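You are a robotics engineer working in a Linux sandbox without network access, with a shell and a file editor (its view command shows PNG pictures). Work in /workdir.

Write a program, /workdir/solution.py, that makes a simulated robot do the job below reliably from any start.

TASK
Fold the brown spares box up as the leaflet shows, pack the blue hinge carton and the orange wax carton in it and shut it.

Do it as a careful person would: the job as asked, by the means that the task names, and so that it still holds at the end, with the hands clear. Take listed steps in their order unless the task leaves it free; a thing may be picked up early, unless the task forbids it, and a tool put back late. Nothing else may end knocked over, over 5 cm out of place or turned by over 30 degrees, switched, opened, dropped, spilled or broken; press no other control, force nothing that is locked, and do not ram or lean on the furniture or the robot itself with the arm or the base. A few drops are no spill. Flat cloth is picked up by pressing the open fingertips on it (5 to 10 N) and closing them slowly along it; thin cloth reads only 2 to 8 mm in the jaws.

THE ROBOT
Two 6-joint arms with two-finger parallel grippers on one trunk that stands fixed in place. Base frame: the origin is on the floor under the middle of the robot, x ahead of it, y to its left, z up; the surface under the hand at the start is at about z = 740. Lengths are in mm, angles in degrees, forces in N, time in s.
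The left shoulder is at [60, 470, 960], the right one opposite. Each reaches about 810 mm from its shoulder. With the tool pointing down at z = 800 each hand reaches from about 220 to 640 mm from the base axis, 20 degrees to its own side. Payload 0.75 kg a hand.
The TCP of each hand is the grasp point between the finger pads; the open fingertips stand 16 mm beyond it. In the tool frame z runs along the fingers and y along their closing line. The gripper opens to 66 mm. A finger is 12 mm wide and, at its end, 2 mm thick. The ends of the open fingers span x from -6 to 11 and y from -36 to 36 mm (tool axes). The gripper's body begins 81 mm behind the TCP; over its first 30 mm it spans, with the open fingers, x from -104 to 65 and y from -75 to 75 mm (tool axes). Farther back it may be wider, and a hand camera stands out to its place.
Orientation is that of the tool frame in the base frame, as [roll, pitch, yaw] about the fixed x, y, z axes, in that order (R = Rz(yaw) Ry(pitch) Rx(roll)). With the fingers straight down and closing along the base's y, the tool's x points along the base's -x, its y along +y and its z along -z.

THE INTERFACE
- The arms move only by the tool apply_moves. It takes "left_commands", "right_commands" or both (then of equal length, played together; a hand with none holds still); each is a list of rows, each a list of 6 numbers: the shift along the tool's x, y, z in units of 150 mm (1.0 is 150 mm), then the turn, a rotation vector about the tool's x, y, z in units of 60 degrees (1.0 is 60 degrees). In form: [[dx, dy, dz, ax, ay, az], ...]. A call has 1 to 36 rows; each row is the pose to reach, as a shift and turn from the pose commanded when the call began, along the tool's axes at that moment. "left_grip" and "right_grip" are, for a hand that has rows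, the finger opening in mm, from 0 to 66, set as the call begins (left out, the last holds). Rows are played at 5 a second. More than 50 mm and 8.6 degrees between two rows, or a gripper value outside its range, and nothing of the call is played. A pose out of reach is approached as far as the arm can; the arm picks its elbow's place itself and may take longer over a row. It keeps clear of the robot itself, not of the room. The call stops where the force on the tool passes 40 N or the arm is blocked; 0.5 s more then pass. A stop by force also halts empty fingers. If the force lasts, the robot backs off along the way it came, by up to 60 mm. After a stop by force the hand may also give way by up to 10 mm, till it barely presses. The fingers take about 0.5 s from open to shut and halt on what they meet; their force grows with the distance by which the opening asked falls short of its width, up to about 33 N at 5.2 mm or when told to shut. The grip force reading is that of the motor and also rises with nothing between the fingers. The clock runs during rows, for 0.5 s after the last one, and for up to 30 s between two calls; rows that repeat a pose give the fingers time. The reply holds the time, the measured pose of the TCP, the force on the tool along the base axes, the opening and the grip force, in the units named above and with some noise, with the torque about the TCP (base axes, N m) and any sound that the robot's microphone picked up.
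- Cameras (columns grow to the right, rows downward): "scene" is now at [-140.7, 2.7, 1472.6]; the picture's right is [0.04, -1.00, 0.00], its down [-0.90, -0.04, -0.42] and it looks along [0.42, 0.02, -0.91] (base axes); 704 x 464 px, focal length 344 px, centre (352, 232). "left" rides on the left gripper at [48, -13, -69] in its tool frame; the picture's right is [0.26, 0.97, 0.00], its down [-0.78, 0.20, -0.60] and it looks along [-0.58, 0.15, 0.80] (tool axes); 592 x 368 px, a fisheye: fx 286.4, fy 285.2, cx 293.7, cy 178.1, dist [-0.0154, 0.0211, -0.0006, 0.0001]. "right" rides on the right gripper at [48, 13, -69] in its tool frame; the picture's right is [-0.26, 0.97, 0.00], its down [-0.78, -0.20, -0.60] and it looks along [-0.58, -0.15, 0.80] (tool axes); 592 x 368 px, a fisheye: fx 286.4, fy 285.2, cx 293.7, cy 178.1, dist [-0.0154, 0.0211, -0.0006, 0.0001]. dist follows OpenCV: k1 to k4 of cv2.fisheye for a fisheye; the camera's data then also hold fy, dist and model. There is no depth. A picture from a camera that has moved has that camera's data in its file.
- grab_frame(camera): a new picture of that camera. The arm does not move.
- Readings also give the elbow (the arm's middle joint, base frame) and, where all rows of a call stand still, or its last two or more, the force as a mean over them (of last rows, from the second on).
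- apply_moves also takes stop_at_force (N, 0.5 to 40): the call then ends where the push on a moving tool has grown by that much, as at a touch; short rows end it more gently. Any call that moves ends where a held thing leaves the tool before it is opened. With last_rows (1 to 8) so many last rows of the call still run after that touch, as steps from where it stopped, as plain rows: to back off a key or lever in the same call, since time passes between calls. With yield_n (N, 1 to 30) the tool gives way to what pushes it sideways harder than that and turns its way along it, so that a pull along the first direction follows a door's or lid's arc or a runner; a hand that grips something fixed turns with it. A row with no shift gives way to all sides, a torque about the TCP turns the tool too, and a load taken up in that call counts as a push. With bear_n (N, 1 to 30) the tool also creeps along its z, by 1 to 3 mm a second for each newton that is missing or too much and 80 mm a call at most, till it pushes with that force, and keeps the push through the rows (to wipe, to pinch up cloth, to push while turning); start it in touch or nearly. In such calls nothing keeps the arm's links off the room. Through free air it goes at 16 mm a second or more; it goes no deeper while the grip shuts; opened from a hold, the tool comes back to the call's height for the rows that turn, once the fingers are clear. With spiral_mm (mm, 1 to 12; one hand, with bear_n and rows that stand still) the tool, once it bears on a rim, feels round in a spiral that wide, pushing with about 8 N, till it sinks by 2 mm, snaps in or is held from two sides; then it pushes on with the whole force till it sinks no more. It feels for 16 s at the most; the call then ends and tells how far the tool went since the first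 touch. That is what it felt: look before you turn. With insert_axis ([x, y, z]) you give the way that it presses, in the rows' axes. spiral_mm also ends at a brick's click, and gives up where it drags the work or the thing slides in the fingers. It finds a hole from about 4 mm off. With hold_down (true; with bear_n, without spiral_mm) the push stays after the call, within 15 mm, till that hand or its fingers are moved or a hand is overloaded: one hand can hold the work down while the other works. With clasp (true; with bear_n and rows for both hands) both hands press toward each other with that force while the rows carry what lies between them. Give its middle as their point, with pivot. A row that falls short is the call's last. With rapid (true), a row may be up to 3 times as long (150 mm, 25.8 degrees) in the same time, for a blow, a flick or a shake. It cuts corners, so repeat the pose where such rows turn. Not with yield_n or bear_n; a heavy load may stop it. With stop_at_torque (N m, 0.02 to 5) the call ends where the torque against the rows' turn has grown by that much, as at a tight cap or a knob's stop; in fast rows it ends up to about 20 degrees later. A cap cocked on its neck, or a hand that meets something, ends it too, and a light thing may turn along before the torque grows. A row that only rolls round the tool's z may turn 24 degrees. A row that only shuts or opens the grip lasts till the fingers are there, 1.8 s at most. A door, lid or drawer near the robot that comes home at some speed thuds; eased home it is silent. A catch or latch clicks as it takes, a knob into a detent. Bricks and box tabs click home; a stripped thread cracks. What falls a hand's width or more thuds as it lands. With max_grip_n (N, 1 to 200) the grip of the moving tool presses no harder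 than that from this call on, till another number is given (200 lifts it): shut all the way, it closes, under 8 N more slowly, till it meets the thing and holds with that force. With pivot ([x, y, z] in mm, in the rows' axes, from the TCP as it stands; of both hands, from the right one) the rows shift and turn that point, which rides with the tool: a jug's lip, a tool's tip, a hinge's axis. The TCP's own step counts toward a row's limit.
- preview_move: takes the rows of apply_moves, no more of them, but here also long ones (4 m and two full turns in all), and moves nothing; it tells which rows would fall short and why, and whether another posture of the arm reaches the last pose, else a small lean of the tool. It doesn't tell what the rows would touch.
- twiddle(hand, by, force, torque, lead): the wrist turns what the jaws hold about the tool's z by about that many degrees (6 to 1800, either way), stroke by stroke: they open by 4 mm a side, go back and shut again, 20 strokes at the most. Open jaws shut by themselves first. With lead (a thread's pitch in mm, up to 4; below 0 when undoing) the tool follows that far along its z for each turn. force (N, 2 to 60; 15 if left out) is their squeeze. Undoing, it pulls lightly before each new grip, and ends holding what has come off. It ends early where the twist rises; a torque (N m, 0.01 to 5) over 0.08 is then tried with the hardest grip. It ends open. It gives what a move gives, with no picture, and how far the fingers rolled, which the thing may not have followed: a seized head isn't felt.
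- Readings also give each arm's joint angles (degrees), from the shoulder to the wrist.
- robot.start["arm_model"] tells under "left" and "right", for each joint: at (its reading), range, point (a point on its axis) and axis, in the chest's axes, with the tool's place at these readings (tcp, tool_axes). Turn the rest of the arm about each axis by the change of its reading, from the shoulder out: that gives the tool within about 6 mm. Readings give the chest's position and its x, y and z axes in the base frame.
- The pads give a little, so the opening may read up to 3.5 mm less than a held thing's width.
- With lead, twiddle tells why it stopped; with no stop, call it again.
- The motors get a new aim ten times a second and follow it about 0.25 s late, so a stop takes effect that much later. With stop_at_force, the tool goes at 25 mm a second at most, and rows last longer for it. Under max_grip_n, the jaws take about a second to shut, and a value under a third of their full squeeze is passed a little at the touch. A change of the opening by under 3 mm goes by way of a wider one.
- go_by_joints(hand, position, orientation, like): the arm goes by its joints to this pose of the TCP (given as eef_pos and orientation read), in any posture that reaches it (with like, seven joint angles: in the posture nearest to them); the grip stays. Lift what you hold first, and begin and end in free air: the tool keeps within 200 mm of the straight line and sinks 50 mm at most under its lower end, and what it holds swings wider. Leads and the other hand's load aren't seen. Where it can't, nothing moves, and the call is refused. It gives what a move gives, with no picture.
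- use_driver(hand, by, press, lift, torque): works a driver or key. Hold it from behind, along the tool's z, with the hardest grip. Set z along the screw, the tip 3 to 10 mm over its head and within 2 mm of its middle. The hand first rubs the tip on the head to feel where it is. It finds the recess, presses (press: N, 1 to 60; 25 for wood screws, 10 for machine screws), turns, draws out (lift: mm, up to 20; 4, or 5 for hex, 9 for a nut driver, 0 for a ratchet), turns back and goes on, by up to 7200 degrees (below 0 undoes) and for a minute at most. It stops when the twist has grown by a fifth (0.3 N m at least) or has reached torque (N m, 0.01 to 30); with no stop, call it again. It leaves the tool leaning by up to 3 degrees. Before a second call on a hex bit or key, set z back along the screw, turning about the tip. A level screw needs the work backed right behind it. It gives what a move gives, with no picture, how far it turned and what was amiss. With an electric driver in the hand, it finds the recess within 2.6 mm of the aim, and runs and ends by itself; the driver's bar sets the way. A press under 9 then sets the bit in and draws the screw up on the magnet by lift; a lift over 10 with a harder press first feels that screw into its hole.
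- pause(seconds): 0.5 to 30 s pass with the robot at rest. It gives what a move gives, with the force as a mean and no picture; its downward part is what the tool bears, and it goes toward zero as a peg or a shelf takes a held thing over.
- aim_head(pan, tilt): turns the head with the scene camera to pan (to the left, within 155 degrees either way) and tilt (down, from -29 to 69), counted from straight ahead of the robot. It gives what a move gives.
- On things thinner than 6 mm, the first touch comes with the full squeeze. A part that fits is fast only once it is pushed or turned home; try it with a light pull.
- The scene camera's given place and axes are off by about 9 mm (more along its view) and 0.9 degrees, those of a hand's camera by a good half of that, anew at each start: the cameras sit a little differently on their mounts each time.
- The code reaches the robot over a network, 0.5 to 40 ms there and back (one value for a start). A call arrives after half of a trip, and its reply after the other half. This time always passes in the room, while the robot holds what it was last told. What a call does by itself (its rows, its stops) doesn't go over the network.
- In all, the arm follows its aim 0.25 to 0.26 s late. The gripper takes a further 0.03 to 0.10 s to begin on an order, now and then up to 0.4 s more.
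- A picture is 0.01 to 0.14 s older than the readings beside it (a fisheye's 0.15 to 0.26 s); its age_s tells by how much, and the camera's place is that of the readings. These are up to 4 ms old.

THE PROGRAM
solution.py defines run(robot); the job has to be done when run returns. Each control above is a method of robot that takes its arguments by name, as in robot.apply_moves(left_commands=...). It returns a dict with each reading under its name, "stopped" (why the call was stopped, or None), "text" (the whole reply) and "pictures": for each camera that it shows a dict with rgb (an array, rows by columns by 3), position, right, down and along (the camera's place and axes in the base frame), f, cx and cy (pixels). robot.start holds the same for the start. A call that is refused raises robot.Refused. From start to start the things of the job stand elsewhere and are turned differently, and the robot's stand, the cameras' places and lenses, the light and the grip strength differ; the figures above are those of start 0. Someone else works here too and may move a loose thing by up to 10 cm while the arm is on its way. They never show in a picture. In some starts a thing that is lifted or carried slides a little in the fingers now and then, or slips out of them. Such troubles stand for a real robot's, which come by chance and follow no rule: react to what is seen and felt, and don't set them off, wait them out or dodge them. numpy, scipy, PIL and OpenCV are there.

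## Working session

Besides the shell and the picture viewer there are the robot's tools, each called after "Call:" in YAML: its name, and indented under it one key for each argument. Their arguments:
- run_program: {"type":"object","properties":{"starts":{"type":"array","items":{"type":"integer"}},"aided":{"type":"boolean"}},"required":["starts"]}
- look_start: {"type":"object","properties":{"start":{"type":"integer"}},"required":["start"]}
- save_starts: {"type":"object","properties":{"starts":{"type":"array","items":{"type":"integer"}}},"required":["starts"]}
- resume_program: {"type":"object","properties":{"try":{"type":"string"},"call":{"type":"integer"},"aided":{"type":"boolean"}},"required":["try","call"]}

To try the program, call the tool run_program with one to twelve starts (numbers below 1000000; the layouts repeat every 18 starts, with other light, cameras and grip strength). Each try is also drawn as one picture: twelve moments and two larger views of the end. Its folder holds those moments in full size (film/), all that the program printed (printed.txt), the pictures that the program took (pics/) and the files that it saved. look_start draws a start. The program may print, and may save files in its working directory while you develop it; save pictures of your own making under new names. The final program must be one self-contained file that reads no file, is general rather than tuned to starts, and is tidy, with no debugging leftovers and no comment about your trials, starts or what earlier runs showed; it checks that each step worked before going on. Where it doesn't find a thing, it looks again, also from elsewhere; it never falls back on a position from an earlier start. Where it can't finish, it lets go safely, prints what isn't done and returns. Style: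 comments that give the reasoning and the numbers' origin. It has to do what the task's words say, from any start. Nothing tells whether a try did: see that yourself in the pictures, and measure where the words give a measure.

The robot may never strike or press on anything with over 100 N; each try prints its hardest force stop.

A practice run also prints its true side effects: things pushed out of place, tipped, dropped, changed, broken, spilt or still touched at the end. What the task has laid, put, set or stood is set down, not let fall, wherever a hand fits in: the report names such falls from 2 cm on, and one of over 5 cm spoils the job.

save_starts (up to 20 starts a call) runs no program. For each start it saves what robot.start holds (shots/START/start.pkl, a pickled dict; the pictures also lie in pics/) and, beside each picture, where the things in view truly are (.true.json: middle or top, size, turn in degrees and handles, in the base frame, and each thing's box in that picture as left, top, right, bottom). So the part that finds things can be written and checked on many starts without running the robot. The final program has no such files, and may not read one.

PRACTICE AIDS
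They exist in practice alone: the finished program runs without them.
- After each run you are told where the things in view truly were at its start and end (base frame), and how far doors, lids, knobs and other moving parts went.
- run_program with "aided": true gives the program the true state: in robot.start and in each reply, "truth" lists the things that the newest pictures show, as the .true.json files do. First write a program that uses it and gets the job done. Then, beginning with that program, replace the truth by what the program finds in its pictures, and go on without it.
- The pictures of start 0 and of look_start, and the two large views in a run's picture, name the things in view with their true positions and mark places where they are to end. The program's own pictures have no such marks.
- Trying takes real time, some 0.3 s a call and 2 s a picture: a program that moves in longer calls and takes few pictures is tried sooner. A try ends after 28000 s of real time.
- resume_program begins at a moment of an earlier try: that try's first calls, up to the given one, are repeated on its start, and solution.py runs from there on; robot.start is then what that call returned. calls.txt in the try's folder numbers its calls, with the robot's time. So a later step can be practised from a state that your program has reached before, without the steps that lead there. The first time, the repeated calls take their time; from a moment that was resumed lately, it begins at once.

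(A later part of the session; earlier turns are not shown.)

View /workdir/v/ends.png

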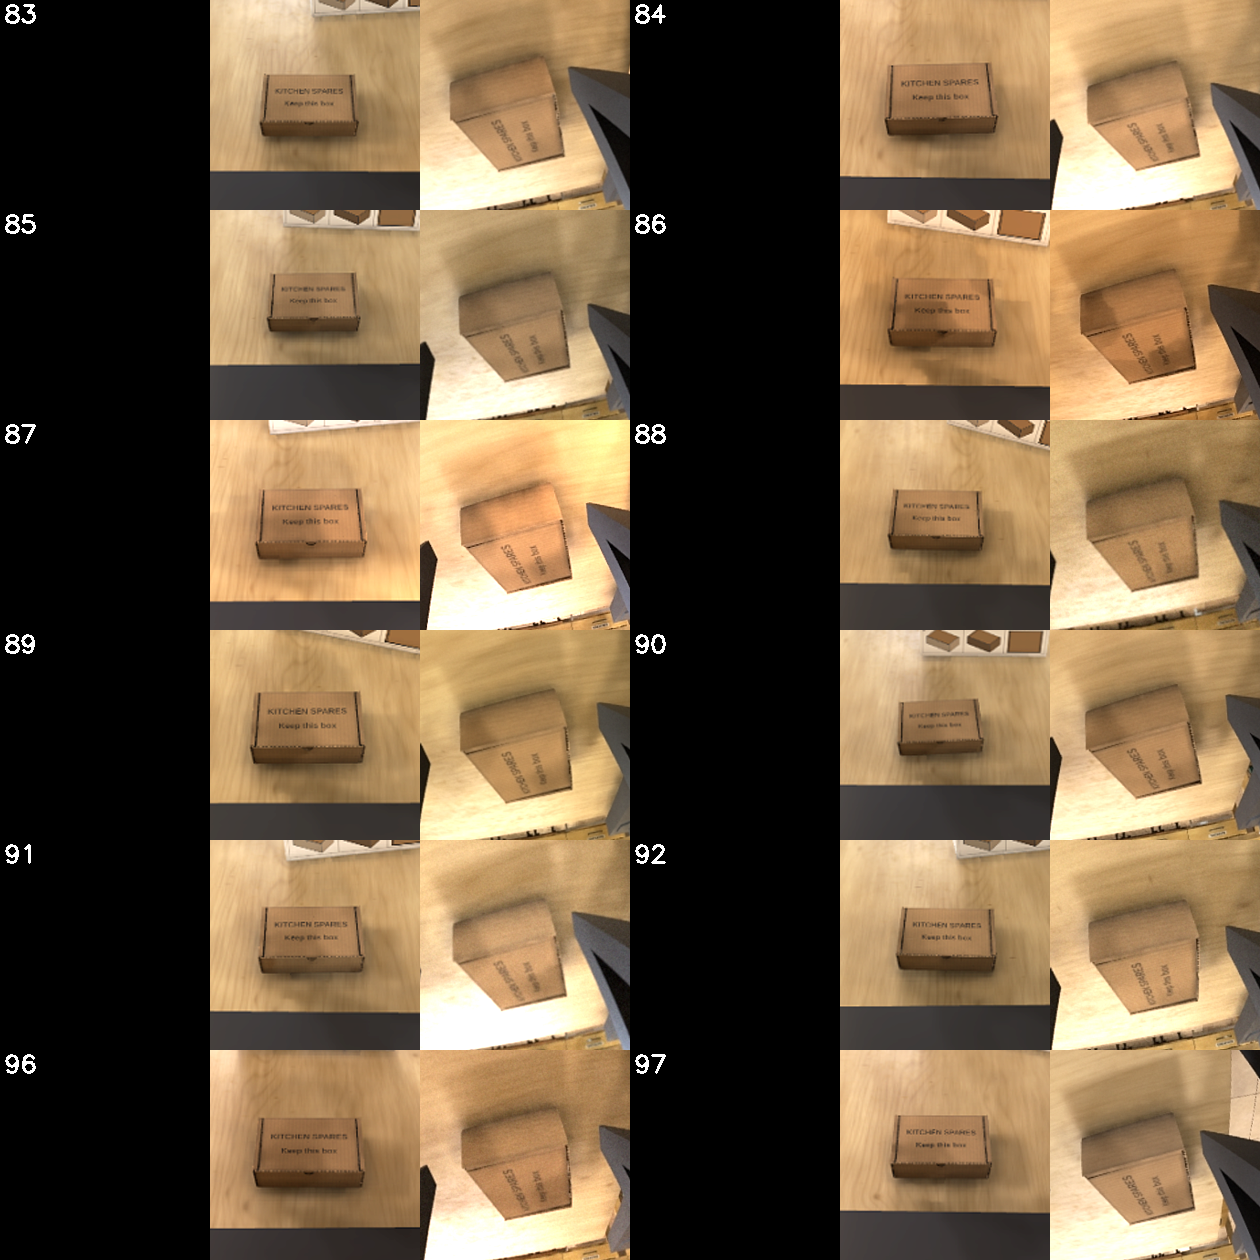

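View /workdir/runs/112_start92/film.png

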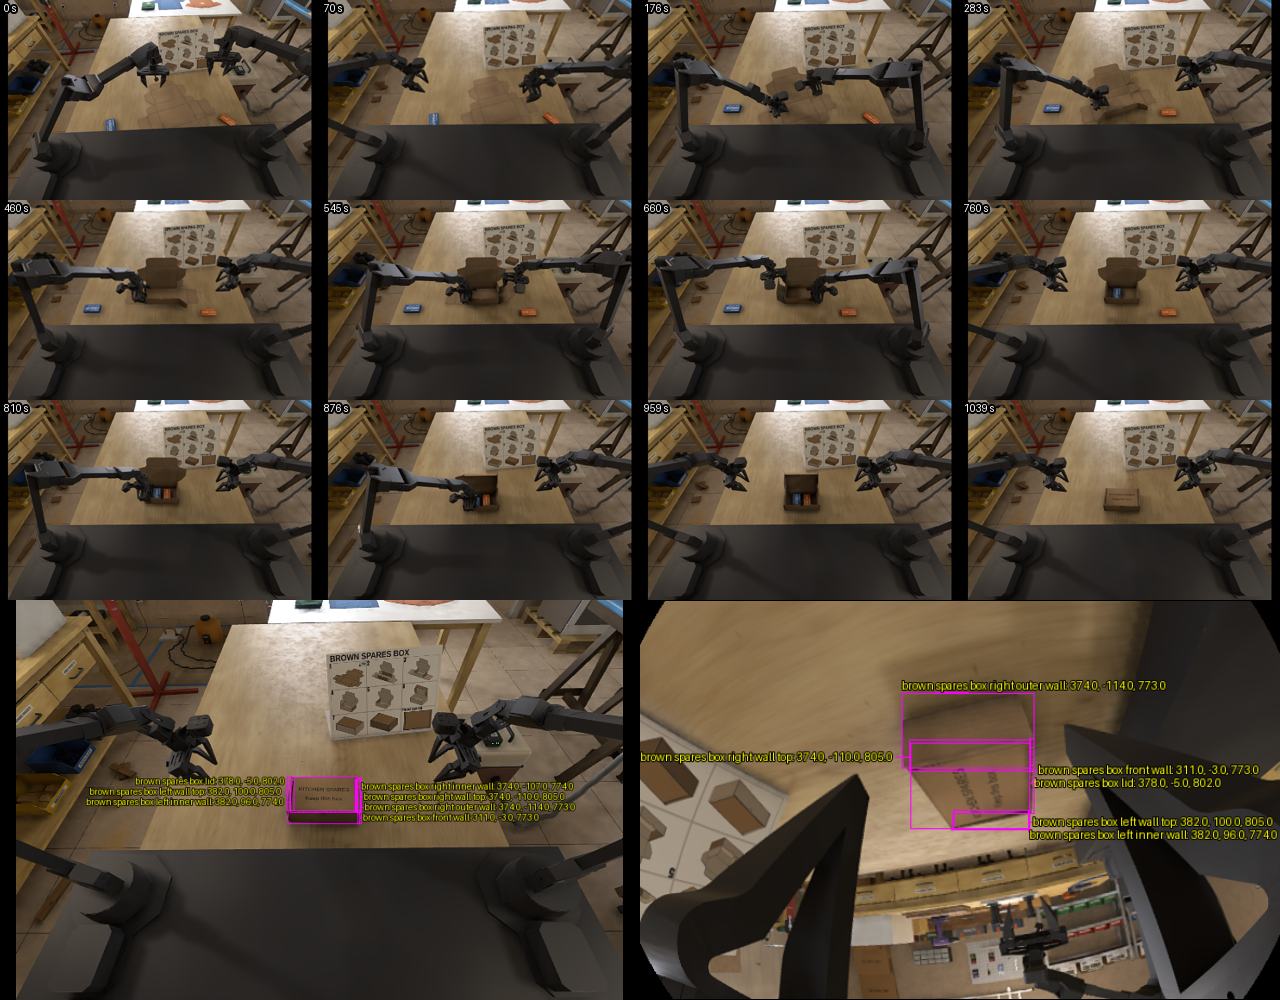

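```bash
cd /workdir && python3 - <<'E'
import glob,numpy as np,cv2
rows=[]
for d in sorted(glob.glob('runs/112_*')):
    fs=sorted(glob.glob(d+'/pics/*_scene.png'))
    t=[cv2.resize(cv2.imread(fs[i])[110:280,270:440],(210,210),interpolation=cv2.INTER_CUBIC) for i in (-4,-3)]
    r=np.clip(np.hstack(t)*1.6,0,255).astype(np.uint8); cv2.putText(r,d.split('start')[1],(4,22),0,.8,(255,255,255),2); rows.append(r)
cv2.imwrite('v/packed112.png',np.vstack([np.hstack(rows[i:i+3]) for i in range(0,len(rows),3)]))
E
for s in 85 90 96 97; do echo == $s; grep -n -i "stop" runs/112_start$s/calls.txt | cut -c1-260 | grep -v "stop_at" | head; done; head -3 runs/112_start90/calls.txt | cut -c1-300
```

```text
== 85
== 90
== 96
== 97
1 0.8 s go_by_joints
2 1.5 s go_by_joints
3 6.2 s apply_moves
```

View /workdir/v/packed112.png

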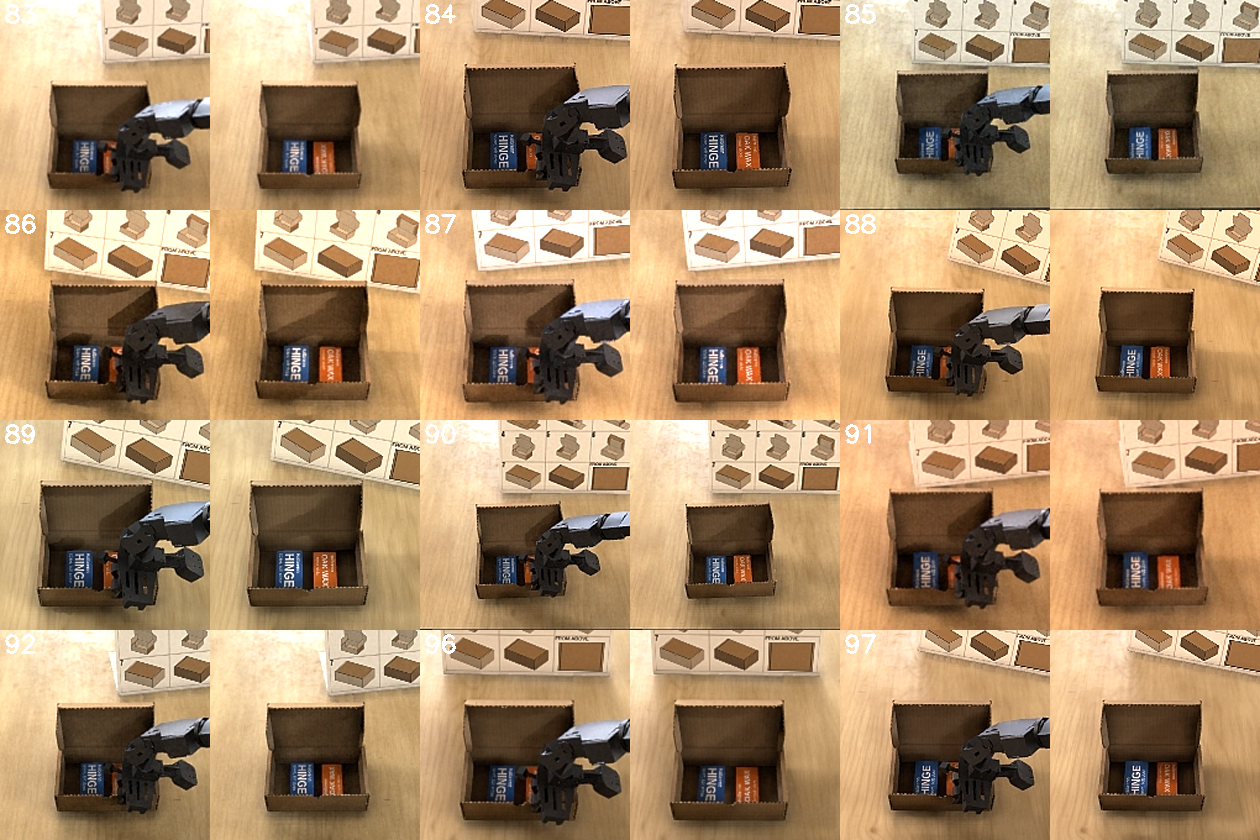

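```bash
cd /workdir && sed -n 1,420p solution.py
```

```text
"""Fold the brown spares box as its leaflet shows, pack the two cartons in it and shut it.

The box is a roll-end mailer. The leaflet's order is: front and back wall up, ears in, side
walls up and rolled over the ears till their tabs click, goods in, lid down with its wings and
its tuck flap inside.

Three things shape the program:
- The fingertips lie millimetres and degrees from where they are read, and the board is only
  3 mm thick. So the flat blank first serves as a target to calibrate arms and cameras.
- Creases spring back by almost half. So each is folded well past upright, and then stays
  where it belongs while the hands do the next one.
- Things may slip or be moved. So after each step a model of the box is fitted to new pictures,
  and a step that has not worked is done again from what is seen.

Lengths are in mm, angles in degrees, forces in N.
"""
from contextlib import suppress
from functools import partial
from itertools import product

import cv2
import numpy as np
from scipy.ndimage import map_coordinates
from scipy.optimize import least_squares, minimize
from scipy.spatial.transform import Rotation

# ----------------------------------------------------------------------------- geometry

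TABLE = 740.0                       # height of the work surface, from the task sheet
SIDE = {'left': 1, 'right': -1}
OTHER = {'left': 'right', 'right': 'left'}


def vec(*numbers):
    return np.array(numbers, float)


X, Y, UP = np.eye(3)


def sin(degrees):
    return np.sin(np.radians(degrees))


def cos(degrees):
    return np.cos(np.radians(degrees))


def unit(v):
    return v / (np.linalg.norm(v, axis=-1, keepdims=True) + 1e-12)


def turn(rotation_vector):
    """Rotation matrix of a rotation vector in degrees."""
    return cv2.Rodrigues(np.radians(rotation_vector))[0]


def turn_vector(R):
    return Rotation.from_matrix(R).as_rotvec(degrees=True)


def rot(axis, degrees):
    return turn(unit(axis) * degrees)


def compose(a, b):
    """Poses are (position, rotation matrix); this is pose b, given in frame a."""
    return a[0] + a[1] @ b[0], a[1] @ b[1]


def relative(a, b):
    """Pose b as seen from frame a."""
    return a[1].T @ (b[0] - a[0]), a[1].T @ b[1]


def nudged(pose, change):
    """The pose shifted and turned by six numbers along its own axes."""
    return compose(pose, (change[:3], turn(change[3:6])))


def between(a, b, t):
    return a[0] + (b[0] - a[0]) * t, a[1] @ turn(turn_vector(a[1].T @ b[1]) * t)


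def steps_needed(a, b, mm, degrees):
    shift, R = relative(a, b)
    return int(max(np.linalg.norm(shift) / mm, np.linalg.norm(turn_vector(R)) / degrees) - 1e-6) + 1


def arc(start, end, step=12):
    """Angles from just after start up to end, at most step apart."""
    return np.linspace(start, end, int(abs(end - start) / step) + 2)[1:]


class Trouble(Exception):
    """A step did not work out."""


# ----------------------------------------------------------------------------- arm kinematics
# Link lengths are those of robot.start['arm_model']. The robot lists seven joint angles, of
# which the third never moves; the six others are used here.

TOOL_AXES = np.array([[0, 0, 1.], [0, 1, 0], [-1, 0, 0]])     # tool axes with a straight wrist
UPPER_ARM, FOREARM, HAND = vec(60, 0, 300), 300., 199.8


def shoulder(hand):
    return vec(60, 470 * SIDE[hand], 960)


def chain(hand, q):
    """The tool's pose, and the axis of each joint with a point on it."""
    s = SIDE[hand]
    base = rot(UP, -s * q[0])
    upper = base @ rot(Y, q[1])
    fore = upper @ rot(Y, q[2] - 90)
    rolled = fore @ rot(X, -s * q[3])
    bent = rolled @ rot(Y, q[4])
    elbow = shoulder(hand) + upper @ UPPER_ARM
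    wrist = elbow + fore[:, 0] * FOREARM
    pose = wrist + bent[:, 0] * HAND, bent @ rot(X, -s * q[5]) @ TOOL_AXES
    axes = [-s * UP, base[:, 1], base[:, 1], -s * fore[:, 0], rolled[:, 1], -s * bent[:, 0]]
    return pose, np.array(axes), np.array([shoulder(hand)] * 2 + [elbow] + [wrist] * 3)


def tool_pose(hand, q):
    return chain(hand, q)[0]


def joints_for(hand, pose, near=None):
    """Elbow-up joint angles; of the two wrist postures the one nearest to near, if given."""
    s = SIDE[hand]
    wrist = pose[0] - HAND * pose[1][:, 2] - shoulder(hand)
    d, a, b = np.linalg.norm(wrist), np.linalg.norm(UPPER_ARM), FOREARM
    if d >= a + b:
        raise Trouble(f'the {hand} hand cannot reach {pose[0].round()}')
    yaw, rise = np.degrees([np.arctan2(wrist[1], wrist[0]), np.arcsin(wrist[2] / d)])
    upper = rise + np.degrees(np.arccos((a * a + d * d - b * b) / (2 * a * d)))
    fore = rise - np.degrees(np.arccos((b * b + d * d - a * a) / (2 * b * d)))
    lean = 90 - upper - np.degrees(np.arctan2(UPPER_ARM[0], UPPER_ARM[2]))
    M = (rot(UP, yaw) @ rot(Y, -fore)).T @ pose[1] @ TOOL_AXES.T
    roll, bend, spin = np.degrees([np.arctan2(M[1, 0], -M[2, 0]), np.arccos(np.clip(M[0, 0], -1, 1)),
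                                   np.arctan2(M[0, 1], M[0, 2])])
    q = vec(-s * yaw, lean, 90 - fore - lean, -s * roll, bend, -s * spin)
    flipped = (q * vec(1, 1, 1, 1, -1, 1) + vec(180, 180, 180, 0, 180, 0)) % 360 - 180
    return q if near is None or np.abs(q - near).sum() < np.abs(flipped - near).sum() else flipped


def weight_torques(hand, q):
    """Torque of the arm's weight on each joint in N m, with rough masses for its three links."""
    pose, axes, points = chain(hand, q)
    links = [(0.8, points[1] + 0.7 * (points[2] - points[1]), 2),
             (0.85, points[2] + 0.6 * (points[3] - points[2]), 3),
             (0.9, points[3] + 0.45 * (pose[0] - points[3]), 5)]
    levers = sum(kg * (middle - points) * (np.arange(6) < carried_by)[:, None] for kg, middle, carried_by in links)
    return 0.00981 * (levers[:, 0] * axes[:, 1] - levers[:, 1] * axes[:, 0])


def arm_spheres(hand, q, opening):
    """Spheres (x, y, z, radius) that cover the arm, to tell what it hides in a picture."""
    (p, R), _, points = chain(hand, q)
    fingers = [(2, k * (opening / 2 + 0.27 * back), 16 - back, 9 + 0.32 * back)
               for k in (1, -1) for back in (0, 12, 26, 42, 60, 80)]
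    body = [(0, -50, -96, 42), (0, 0, -96, 42), (0, 50, -96, 42), (50, -13 * SIDE[hand], -85, 30),
            (-88, 0, -125, 47), (0, 0, -150, 50), (0, 0, -200, 50)]
    spheres = [(*(p + R @ part[:3]), part[3]) for part in fingers + body]
    for a, b in ((points[1], points[2]), (points[2], points[3])):
        spheres += [(*middle, 45) for middle in np.linspace(a, b, 7)]
    return np.array(spheres)


# ----------------------------------------------------------------------------- the box
# Box frame: origin on the table under the middle of the box floor, u (= x) toward the lid,
# v (= y) to the left. A panel is its parent and its outline on the flat blank, as measured in
# the hand cameras' pictures; the line from the last corner to the first is its crease.
# A box state is a dict of x, y, yaw and each panel's fold angle (0 flat, 90 as in the shut box).

CARD = 3.0                          # thickness of the board


def mirrored(half):
    return half + [(u, -v) for u, v in half[::-1]]


def blank_panels():
    panels = {'floor': (None, mirrored([(-66.5, 108.3), (66.5, 108.3)])),
              'front': ('floor', mirrored([(-66.5, 105), (-129, 105)])),
              'back': ('floor', mirrored([(66.5, 105), (129.4, 105)])),
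              'lid': ('back', mirrored([(129.4, 97.2), (259.3, 97.2)])),
              'flap': ('lid', mirrored([(259.3, 93.7), (292, 93.7), (309, 87), (316.5, 70)]))}
    ear = [(69.3, 105), (70, 164), (74, 168), (111, 168), (124, 143), (127, 105)]
    wing = [(130.5, 97.2), (135, 111), (148, 126.5), (168, 142), (190, 151.7), (234, 151.7), (252, 97.2)]
    for side, s in SIDE.items():
        for name, parent, outline in (
                ('front ear', 'front', [(-1.6 - u, v) for u, v in ear]),
                ('back ear', 'back', ear),
                ('outer', 'floor', [(-68, 108.3), (-68, 171.3), (66.5, 171.3), (66.5, 108.3)]),
                ('top', f'{side} outer', [(-64.7, 171.3), (-64.7, 178.1), (63, 178.1), (63, 171.3)]),
                ('inner', f'{side} top', [(-64.7, 178.1), (-61.7, 239.7), (60, 239.7), (63, 178.1)]),
                ('wing', 'lid', wing)):
            panels[f'{side} {name}'] = parent, [(u, v * s) for u, v in outline]
    return {name: (parent, np.array([(u, v, CARD / 2) for u, v in outline]))
            for name, (parent, outline) in panels.items()}


PANELS = blank_panels()
NAMES = list(PANELS)


def outward_normals(outline):
    """Normals in the card's plane; number i belongs to the edge from corner i - 1 to corner i."""
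    normals = unit(np.cross(outline - np.roll(outline, 1, 0), UP))
    return normals * np.sign(((outline - outline.mean(0)) * normals).sum(1))[:, None]


NORMALS = {name: outward_normals(outline) for name, (_, outline) in PANELS.items()}
FOLD_AXES = {name: np.cross(UP, normals[0]) for name, normals in NORMALS.items()}


def box_frame(box):
    return vec(box['x'], box['y'], TABLE), rot(UP, box['yaw'])


def panel_poses(folds, floor=(np.zeros(3), np.eye(3))):
    """For each panel the pose that takes a point of the flat blank to its folded place."""
    poses = {'floor': floor}
    for name in NAMES[1:]:
        parent, outline = PANELS[name]
        R = turn(FOLD_AXES[name] * folds.get(name, 0))
        poses[name] = compose(poses[parent], (outline[0] - R @ outline[0], R))
    return poses


def on_panel(folds, name, u, v, inward=0):
    """Box-frame place of the blank's point (u, v), inward mm off the middle of the board."""
    p, R = panel_poses(folds)[name]
    return p + R @ vec(u, v, CARD / 2 + inward)


def depth_in(name, points):
    """How far points of the flat blank lie inside a panel's (convex) outline."""
    return ((PANELS[name][1] * NORMALS[name]).sum(1) - points @ NORMALS[name].T).min(-1)


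CUT, CREASE, GAP = range(3)


def blank_marks():
    """Points about 10 mm apart on all that shows as a line: panel, place, normal, sort, and whether
    a slit, slot, tab or second crease right beside it blurs it while it lies flat."""
    marks = []
    for number, (name, (parent, outline)) in enumerate(PANELS.items()):
        for i, normal in enumerate(NORMALS[name]):
            count = int(np.linalg.norm(outline[i] - outline[i - 1]) / 10)
            for point in np.linspace(outline[i - 1], outline[i], count + 2)[1:-1]:
                joined, slit = (any(depth_in(other, point + gap * normal) > 0 for other in NAMES) for gap in (1, 8))
                by_tab = 14 < abs(point[0]) < 54
                if i == 0 and parent:
                    marks.append((number, point, normal, CREASE, by_tab or abs(point[1]) > 170))
                elif not joined:
                    marks.append((number, point, normal, CUT, by_tab or slit))
                    if 'ear' in name and abs(point[0]) < 73:        # the slit beside the outer wall
                        marks.append((number, point + 1.5 * normal, normal, GAP, False))
    # The four slots for the inner walls' tabs.
    marks += [(0, vec(k * u, s * 101.9, CARD / 2), Y, GAP, False)
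              for u in (26, 31, 37, 42) for k in (1, -1) for s in (1, -1)]
    return [np.array(column) for column in zip(*marks)]


MARK_PANEL, MARK_PLACE, MARK_NORMAL, MARK_SORT, MARK_BLURRED = blank_marks()
MARK_TANGENT = np.cross(UP, MARK_NORMAL)


class Shape:
    """A box state laid out in the base frame."""

    def __init__(self, box):
        poses = panel_poses(box, box_frame(box)).values()
        self.shifts, self.turns = (np.array(part) for part in zip(*poses))
        self.folds = np.array([box.get(name, 0) for name in NAMES])

    def directions(self, marks, local):
        return np.einsum('nij,nj->ni', self.turns[MARK_PANEL[marks]], local)

    def points(self, marks, local):
        return self.directions(marks, local) + self.shifts[MARK_PANEL[marks]]

    def hides(self, eye, points):
        """Whether a panel lies between the eye and each point; where panels meet, the doubt is for the point."""
        hidden = np.zeros(len(points), bool)
        for name, shift, R in zip(NAMES, self.shifts, self.turns):
            local = (points - shift) @ R
            ray = (eye - shift) @ R - local
            t = (CARD / 2 - local[:, 2]) / (ray[:, 2] + 1e-9)
            margin = np.where(t * np.linalg.norm(ray, axis=1) > 7, -2, 4)
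            hidden |= ((0 < t) & (t < 1) & (np.abs(local[:, 2] - CARD / 2) > 0.55 * CARD)
                       & (depth_in(name, local + t[:, None] * ray) > margin))
        return hidden


# ----------------------------------------------------------------------------- finding the box

COLOUR_STEP, REVERSE_STEP, DARK_LINE, ANY_EDGE = range(4)
DIRECTIONS = 12                     # line directions told apart, 15 degrees each
LEVELS = 12                         # the maps are kept as bytes, with this value for a typical line


def line_maps(rgb):
    """How much each pixel looks like each kind of line, for each direction of its normal.

    Board and wooden table are about equally bright, but the table is yellower. That tint,
    log G - 0.6 log R - 0.4 log B, does not change in shadow. It steps by about 0.03 at a cut
    edge; a crease is about 6 % darker than the board; faces at an angle differ by 12 % or more.
    Each map is scaled by these typical values."""
    logs = np.log(rgb.astype(np.float32) + 5)
    light, tint = logs.mean(-1), logs @ np.float32([-0.6, 1, -0.4])
    maps = np.empty((4, DIRECTIONS) + light.shape, np.int8)
    y, x = np.mgrid[-9:10, -9:10]
    for k in range(DIRECTIONS):
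        angle = 180 * k / DIRECTIONS
        across, along = (x * cos(angle) + y * sin(angle)) / 1.15, (y * cos(angle) - x * sin(angle)) / 3.5
        bell = np.exp(-(across ** 2 + along ** 2) / 2)
        step, ridge = across * bell, (across ** 2 - np.average(across ** 2, weights=bell)) * bell
        step, ridge = (2 * kernel / np.abs(kernel).sum() for kernel in (step, ridge))
        tint_step = cv2.filter2D(tint, -1, step) / 0.03
        light_step = np.abs(cv2.filter2D(light, -1, step)) / 0.12
        dark = cv2.filter2D(light, -1, ridge) / 0.04 - light_step
        for kind, strength in ((COLOUR_STEP, tint_step), (REVERSE_STEP, -tint_step), (DARK_LINE, dark),
                               (ANY_EDGE, np.maximum(np.hypot(light_step, tint_step), dark / 2))):
            maps[kind, k] = np.clip(np.rint(strength * LEVELS), -127, 127)
    return maps.reshape(-1, *light.shape)


def map_numbers(kind, normals, twist=0):
    """Which line map belongs to each kind of line with its normal, turned by twist directions."""
    steps = np.rint(np.arctan2(normals[:, 1], normals[:, 0]) / np.pi * DIRECTIONS).astype(int) + twist
    reverse = (kind == COLOUR_STEP) & (steps % (2 * DIRECTIONS) >= DIRECTIONS)
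    return np.where(reverse, REVERSE_STEP, kind) * DIRECTIONS + steps % DIRECTIONS


def stated_pose(picture):
    axes = np.array([picture['right'], picture['down'], picture['along']]).T
    return vec(*picture['position']), Rotation.from_matrix(axes).as_matrix()


class View:
    """A picture, the best known pose of its camera, and spheres that cover the arms in it."""

    def __init__(self, picture, pose, spheres):
        self.picture, self.pose = picture, pose
        # The spheres are kept in the camera's frame, where its own hand stays put.
        spheres = spheres[np.linalg.norm(spheres[:, :3] - pose[0], axis=1) > spheres[:, 3]]
        self.middles, self.radii = (spheres[:, :3] - pose[0]) @ pose[1], spheres[:, 3]
        self.fisheye = picture.get('model') == 'fisheye'
        # Halved, a hand camera's pixel covers about 2 mm of the box, as the scene camera's does.
        self.scale = 0.5 if self.fisheye else 1
        self.rgb = cv2.resize(np.ascontiguousarray(picture['rgb']), None, fx=self.scale, fy=self.scale,
                              interpolation=cv2.INTER_AREA)
        self.size = vec(*self.rgb.shape[1::-1])
        self.maps = line_maps(self.rgb)

    def pixels(self, points, pose=None):
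        eye, R = pose or self.pose
        local, lens = (points - eye) @ R, self.picture
        if self.fisheye:
            radius = np.hypot(local[..., :1], local[..., 1:2]) + 1e-9
            angle = np.arctan2(radius, local[..., 2:])
            flat = local[..., :2] / radius * angle * np.polyval([*lens['dist'][::-1], 1], angle ** 2)
        else:
            flat = local[..., :2] / local[..., 2:]
        return (flat * (lens['f'], lens.get('fy', lens['f'])) + (lens['cx'], lens['cy'])) * self.scale - 0.5

    def open_to(self, points, pose=None):
        """Whether points are well inside the picture and not behind the robot."""
        eye, R = pose or self.pose
        off_centre = np.abs(self.pixels(points, pose) - self.size / 2)
        inside = (off_centre < self.size / 2 - 8).all(1) & (np.linalg.norm(off_centre, axis=1) < self.size[0] / 2)
        rays, reach = unit(points - eye), np.linalg.norm(points - eye, axis=1)
        along = rays @ R @ self.middles.T
        miss = (self.middles ** 2).sum(1) - along ** 2
        behind_arm = ((miss < self.radii ** 2) & (along > 0) & (along < reach[:, None] + 10)).any(1)
        # The chest plate reaches to x = 170 and up to z = 840.
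        height_at_plate = eye[2] + (170 - eye[0]) * rays[:, 2] / (rays[:, 0] + 1e-9)
        behind_chest = (points[:, 0] < 185) | ((eye[0] < 170) & (height_at_plate < 855))
        return inside & ~behind_arm & ~behind_chest

    def expected(self, shape, pose=None):
        """The marks that should show: their numbers, their places on the blank, their kinds of
        line, and +1 or -1 as their panel shows its inner or its outer face."""
        eye = (pose or self.pose)[0]
        every = np.arange(len(MARK_PANEL))
        cut, crease, gap = (MARK_SORT == sort for sort in (CUT, CREASE, GAP))
        sight = np.einsum('nij,ni->nj', shape.turns[MARK_PANEL], eye - shape.points(every, MARK_PLACE))
        sense, outside = np.sign(sight[:, 2]), (sight * MARK_NORMAL).sum(1)
        fold = np.clip(shape.folds[MARK_PANEL], -100, 100) * crease
        # A cut edge shows its far corner against the background where its cut face is in sight,
        # else its near one. A crease shows its inner corner if both inner faces are in sight.
        inner = (sense > 0) & (sight[:, 2] * cos(fold) - outside * sin(fold) > 0)
        face = np.select([cut, gap, inner], [-sense * np.sign(outside), 0.7, 1], -1) * CARD / 2
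        local = MARK_PLACE + face[:, None] * (UP - MARK_NORMAL * (sin(fold / 2) / cos(fold / 2))[:, None])
        points = shape.points(every, local)
        lying = (points[:, 2] < TABLE + 5) & (shape.turns[MARK_PANEL, 2, 2] > cos(10))
        kind = np.select([~cut & (np.abs(fold) < 10), lying], [DARK_LINE, COLOUR_STEP], ANY_EDGE)
        # Far or foreshortened marks are thinned out to about one in 3 pixels.
        spacing = np.linalg.norm(self.pixels(shape.points(every, local + 10 * MARK_TANGENT), pose)
                                 - self.pixels(points, pose), axis=1)
        distinct = np.where(gap, lying & (spacing > 5), every * 0.618 % 1 < spacing / 3) & ~(lying & MARK_BLURRED)
        seen = distinct & self.open_to(points, pose) & ~shape.hides(eye, points)
        return every[seen], local[seen], kind[seen], sense[seen]

    def lines(self, shape, marks, local, sense, pose=None):
        """Pixel and outward normal in the picture of each mark."""
        points = shape.points(marks, local)
        pixels = self.pixels(points, pose)
        along = unit(self.pixels(points + shape.directions(marks, MARK_TANGENT[marks]), pose) - pixels)
        return pixels, along[:, ::-1] * (-1, 1) * sense[:, None]

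    def profiles(self, kind, pixels, normals, offsets, twist=0):
        """Each mark's line map across the mark, for its own direction or one twist steps off it."""
        probes = pixels[:, None] + offsets[:, None] * normals[:, None]
```

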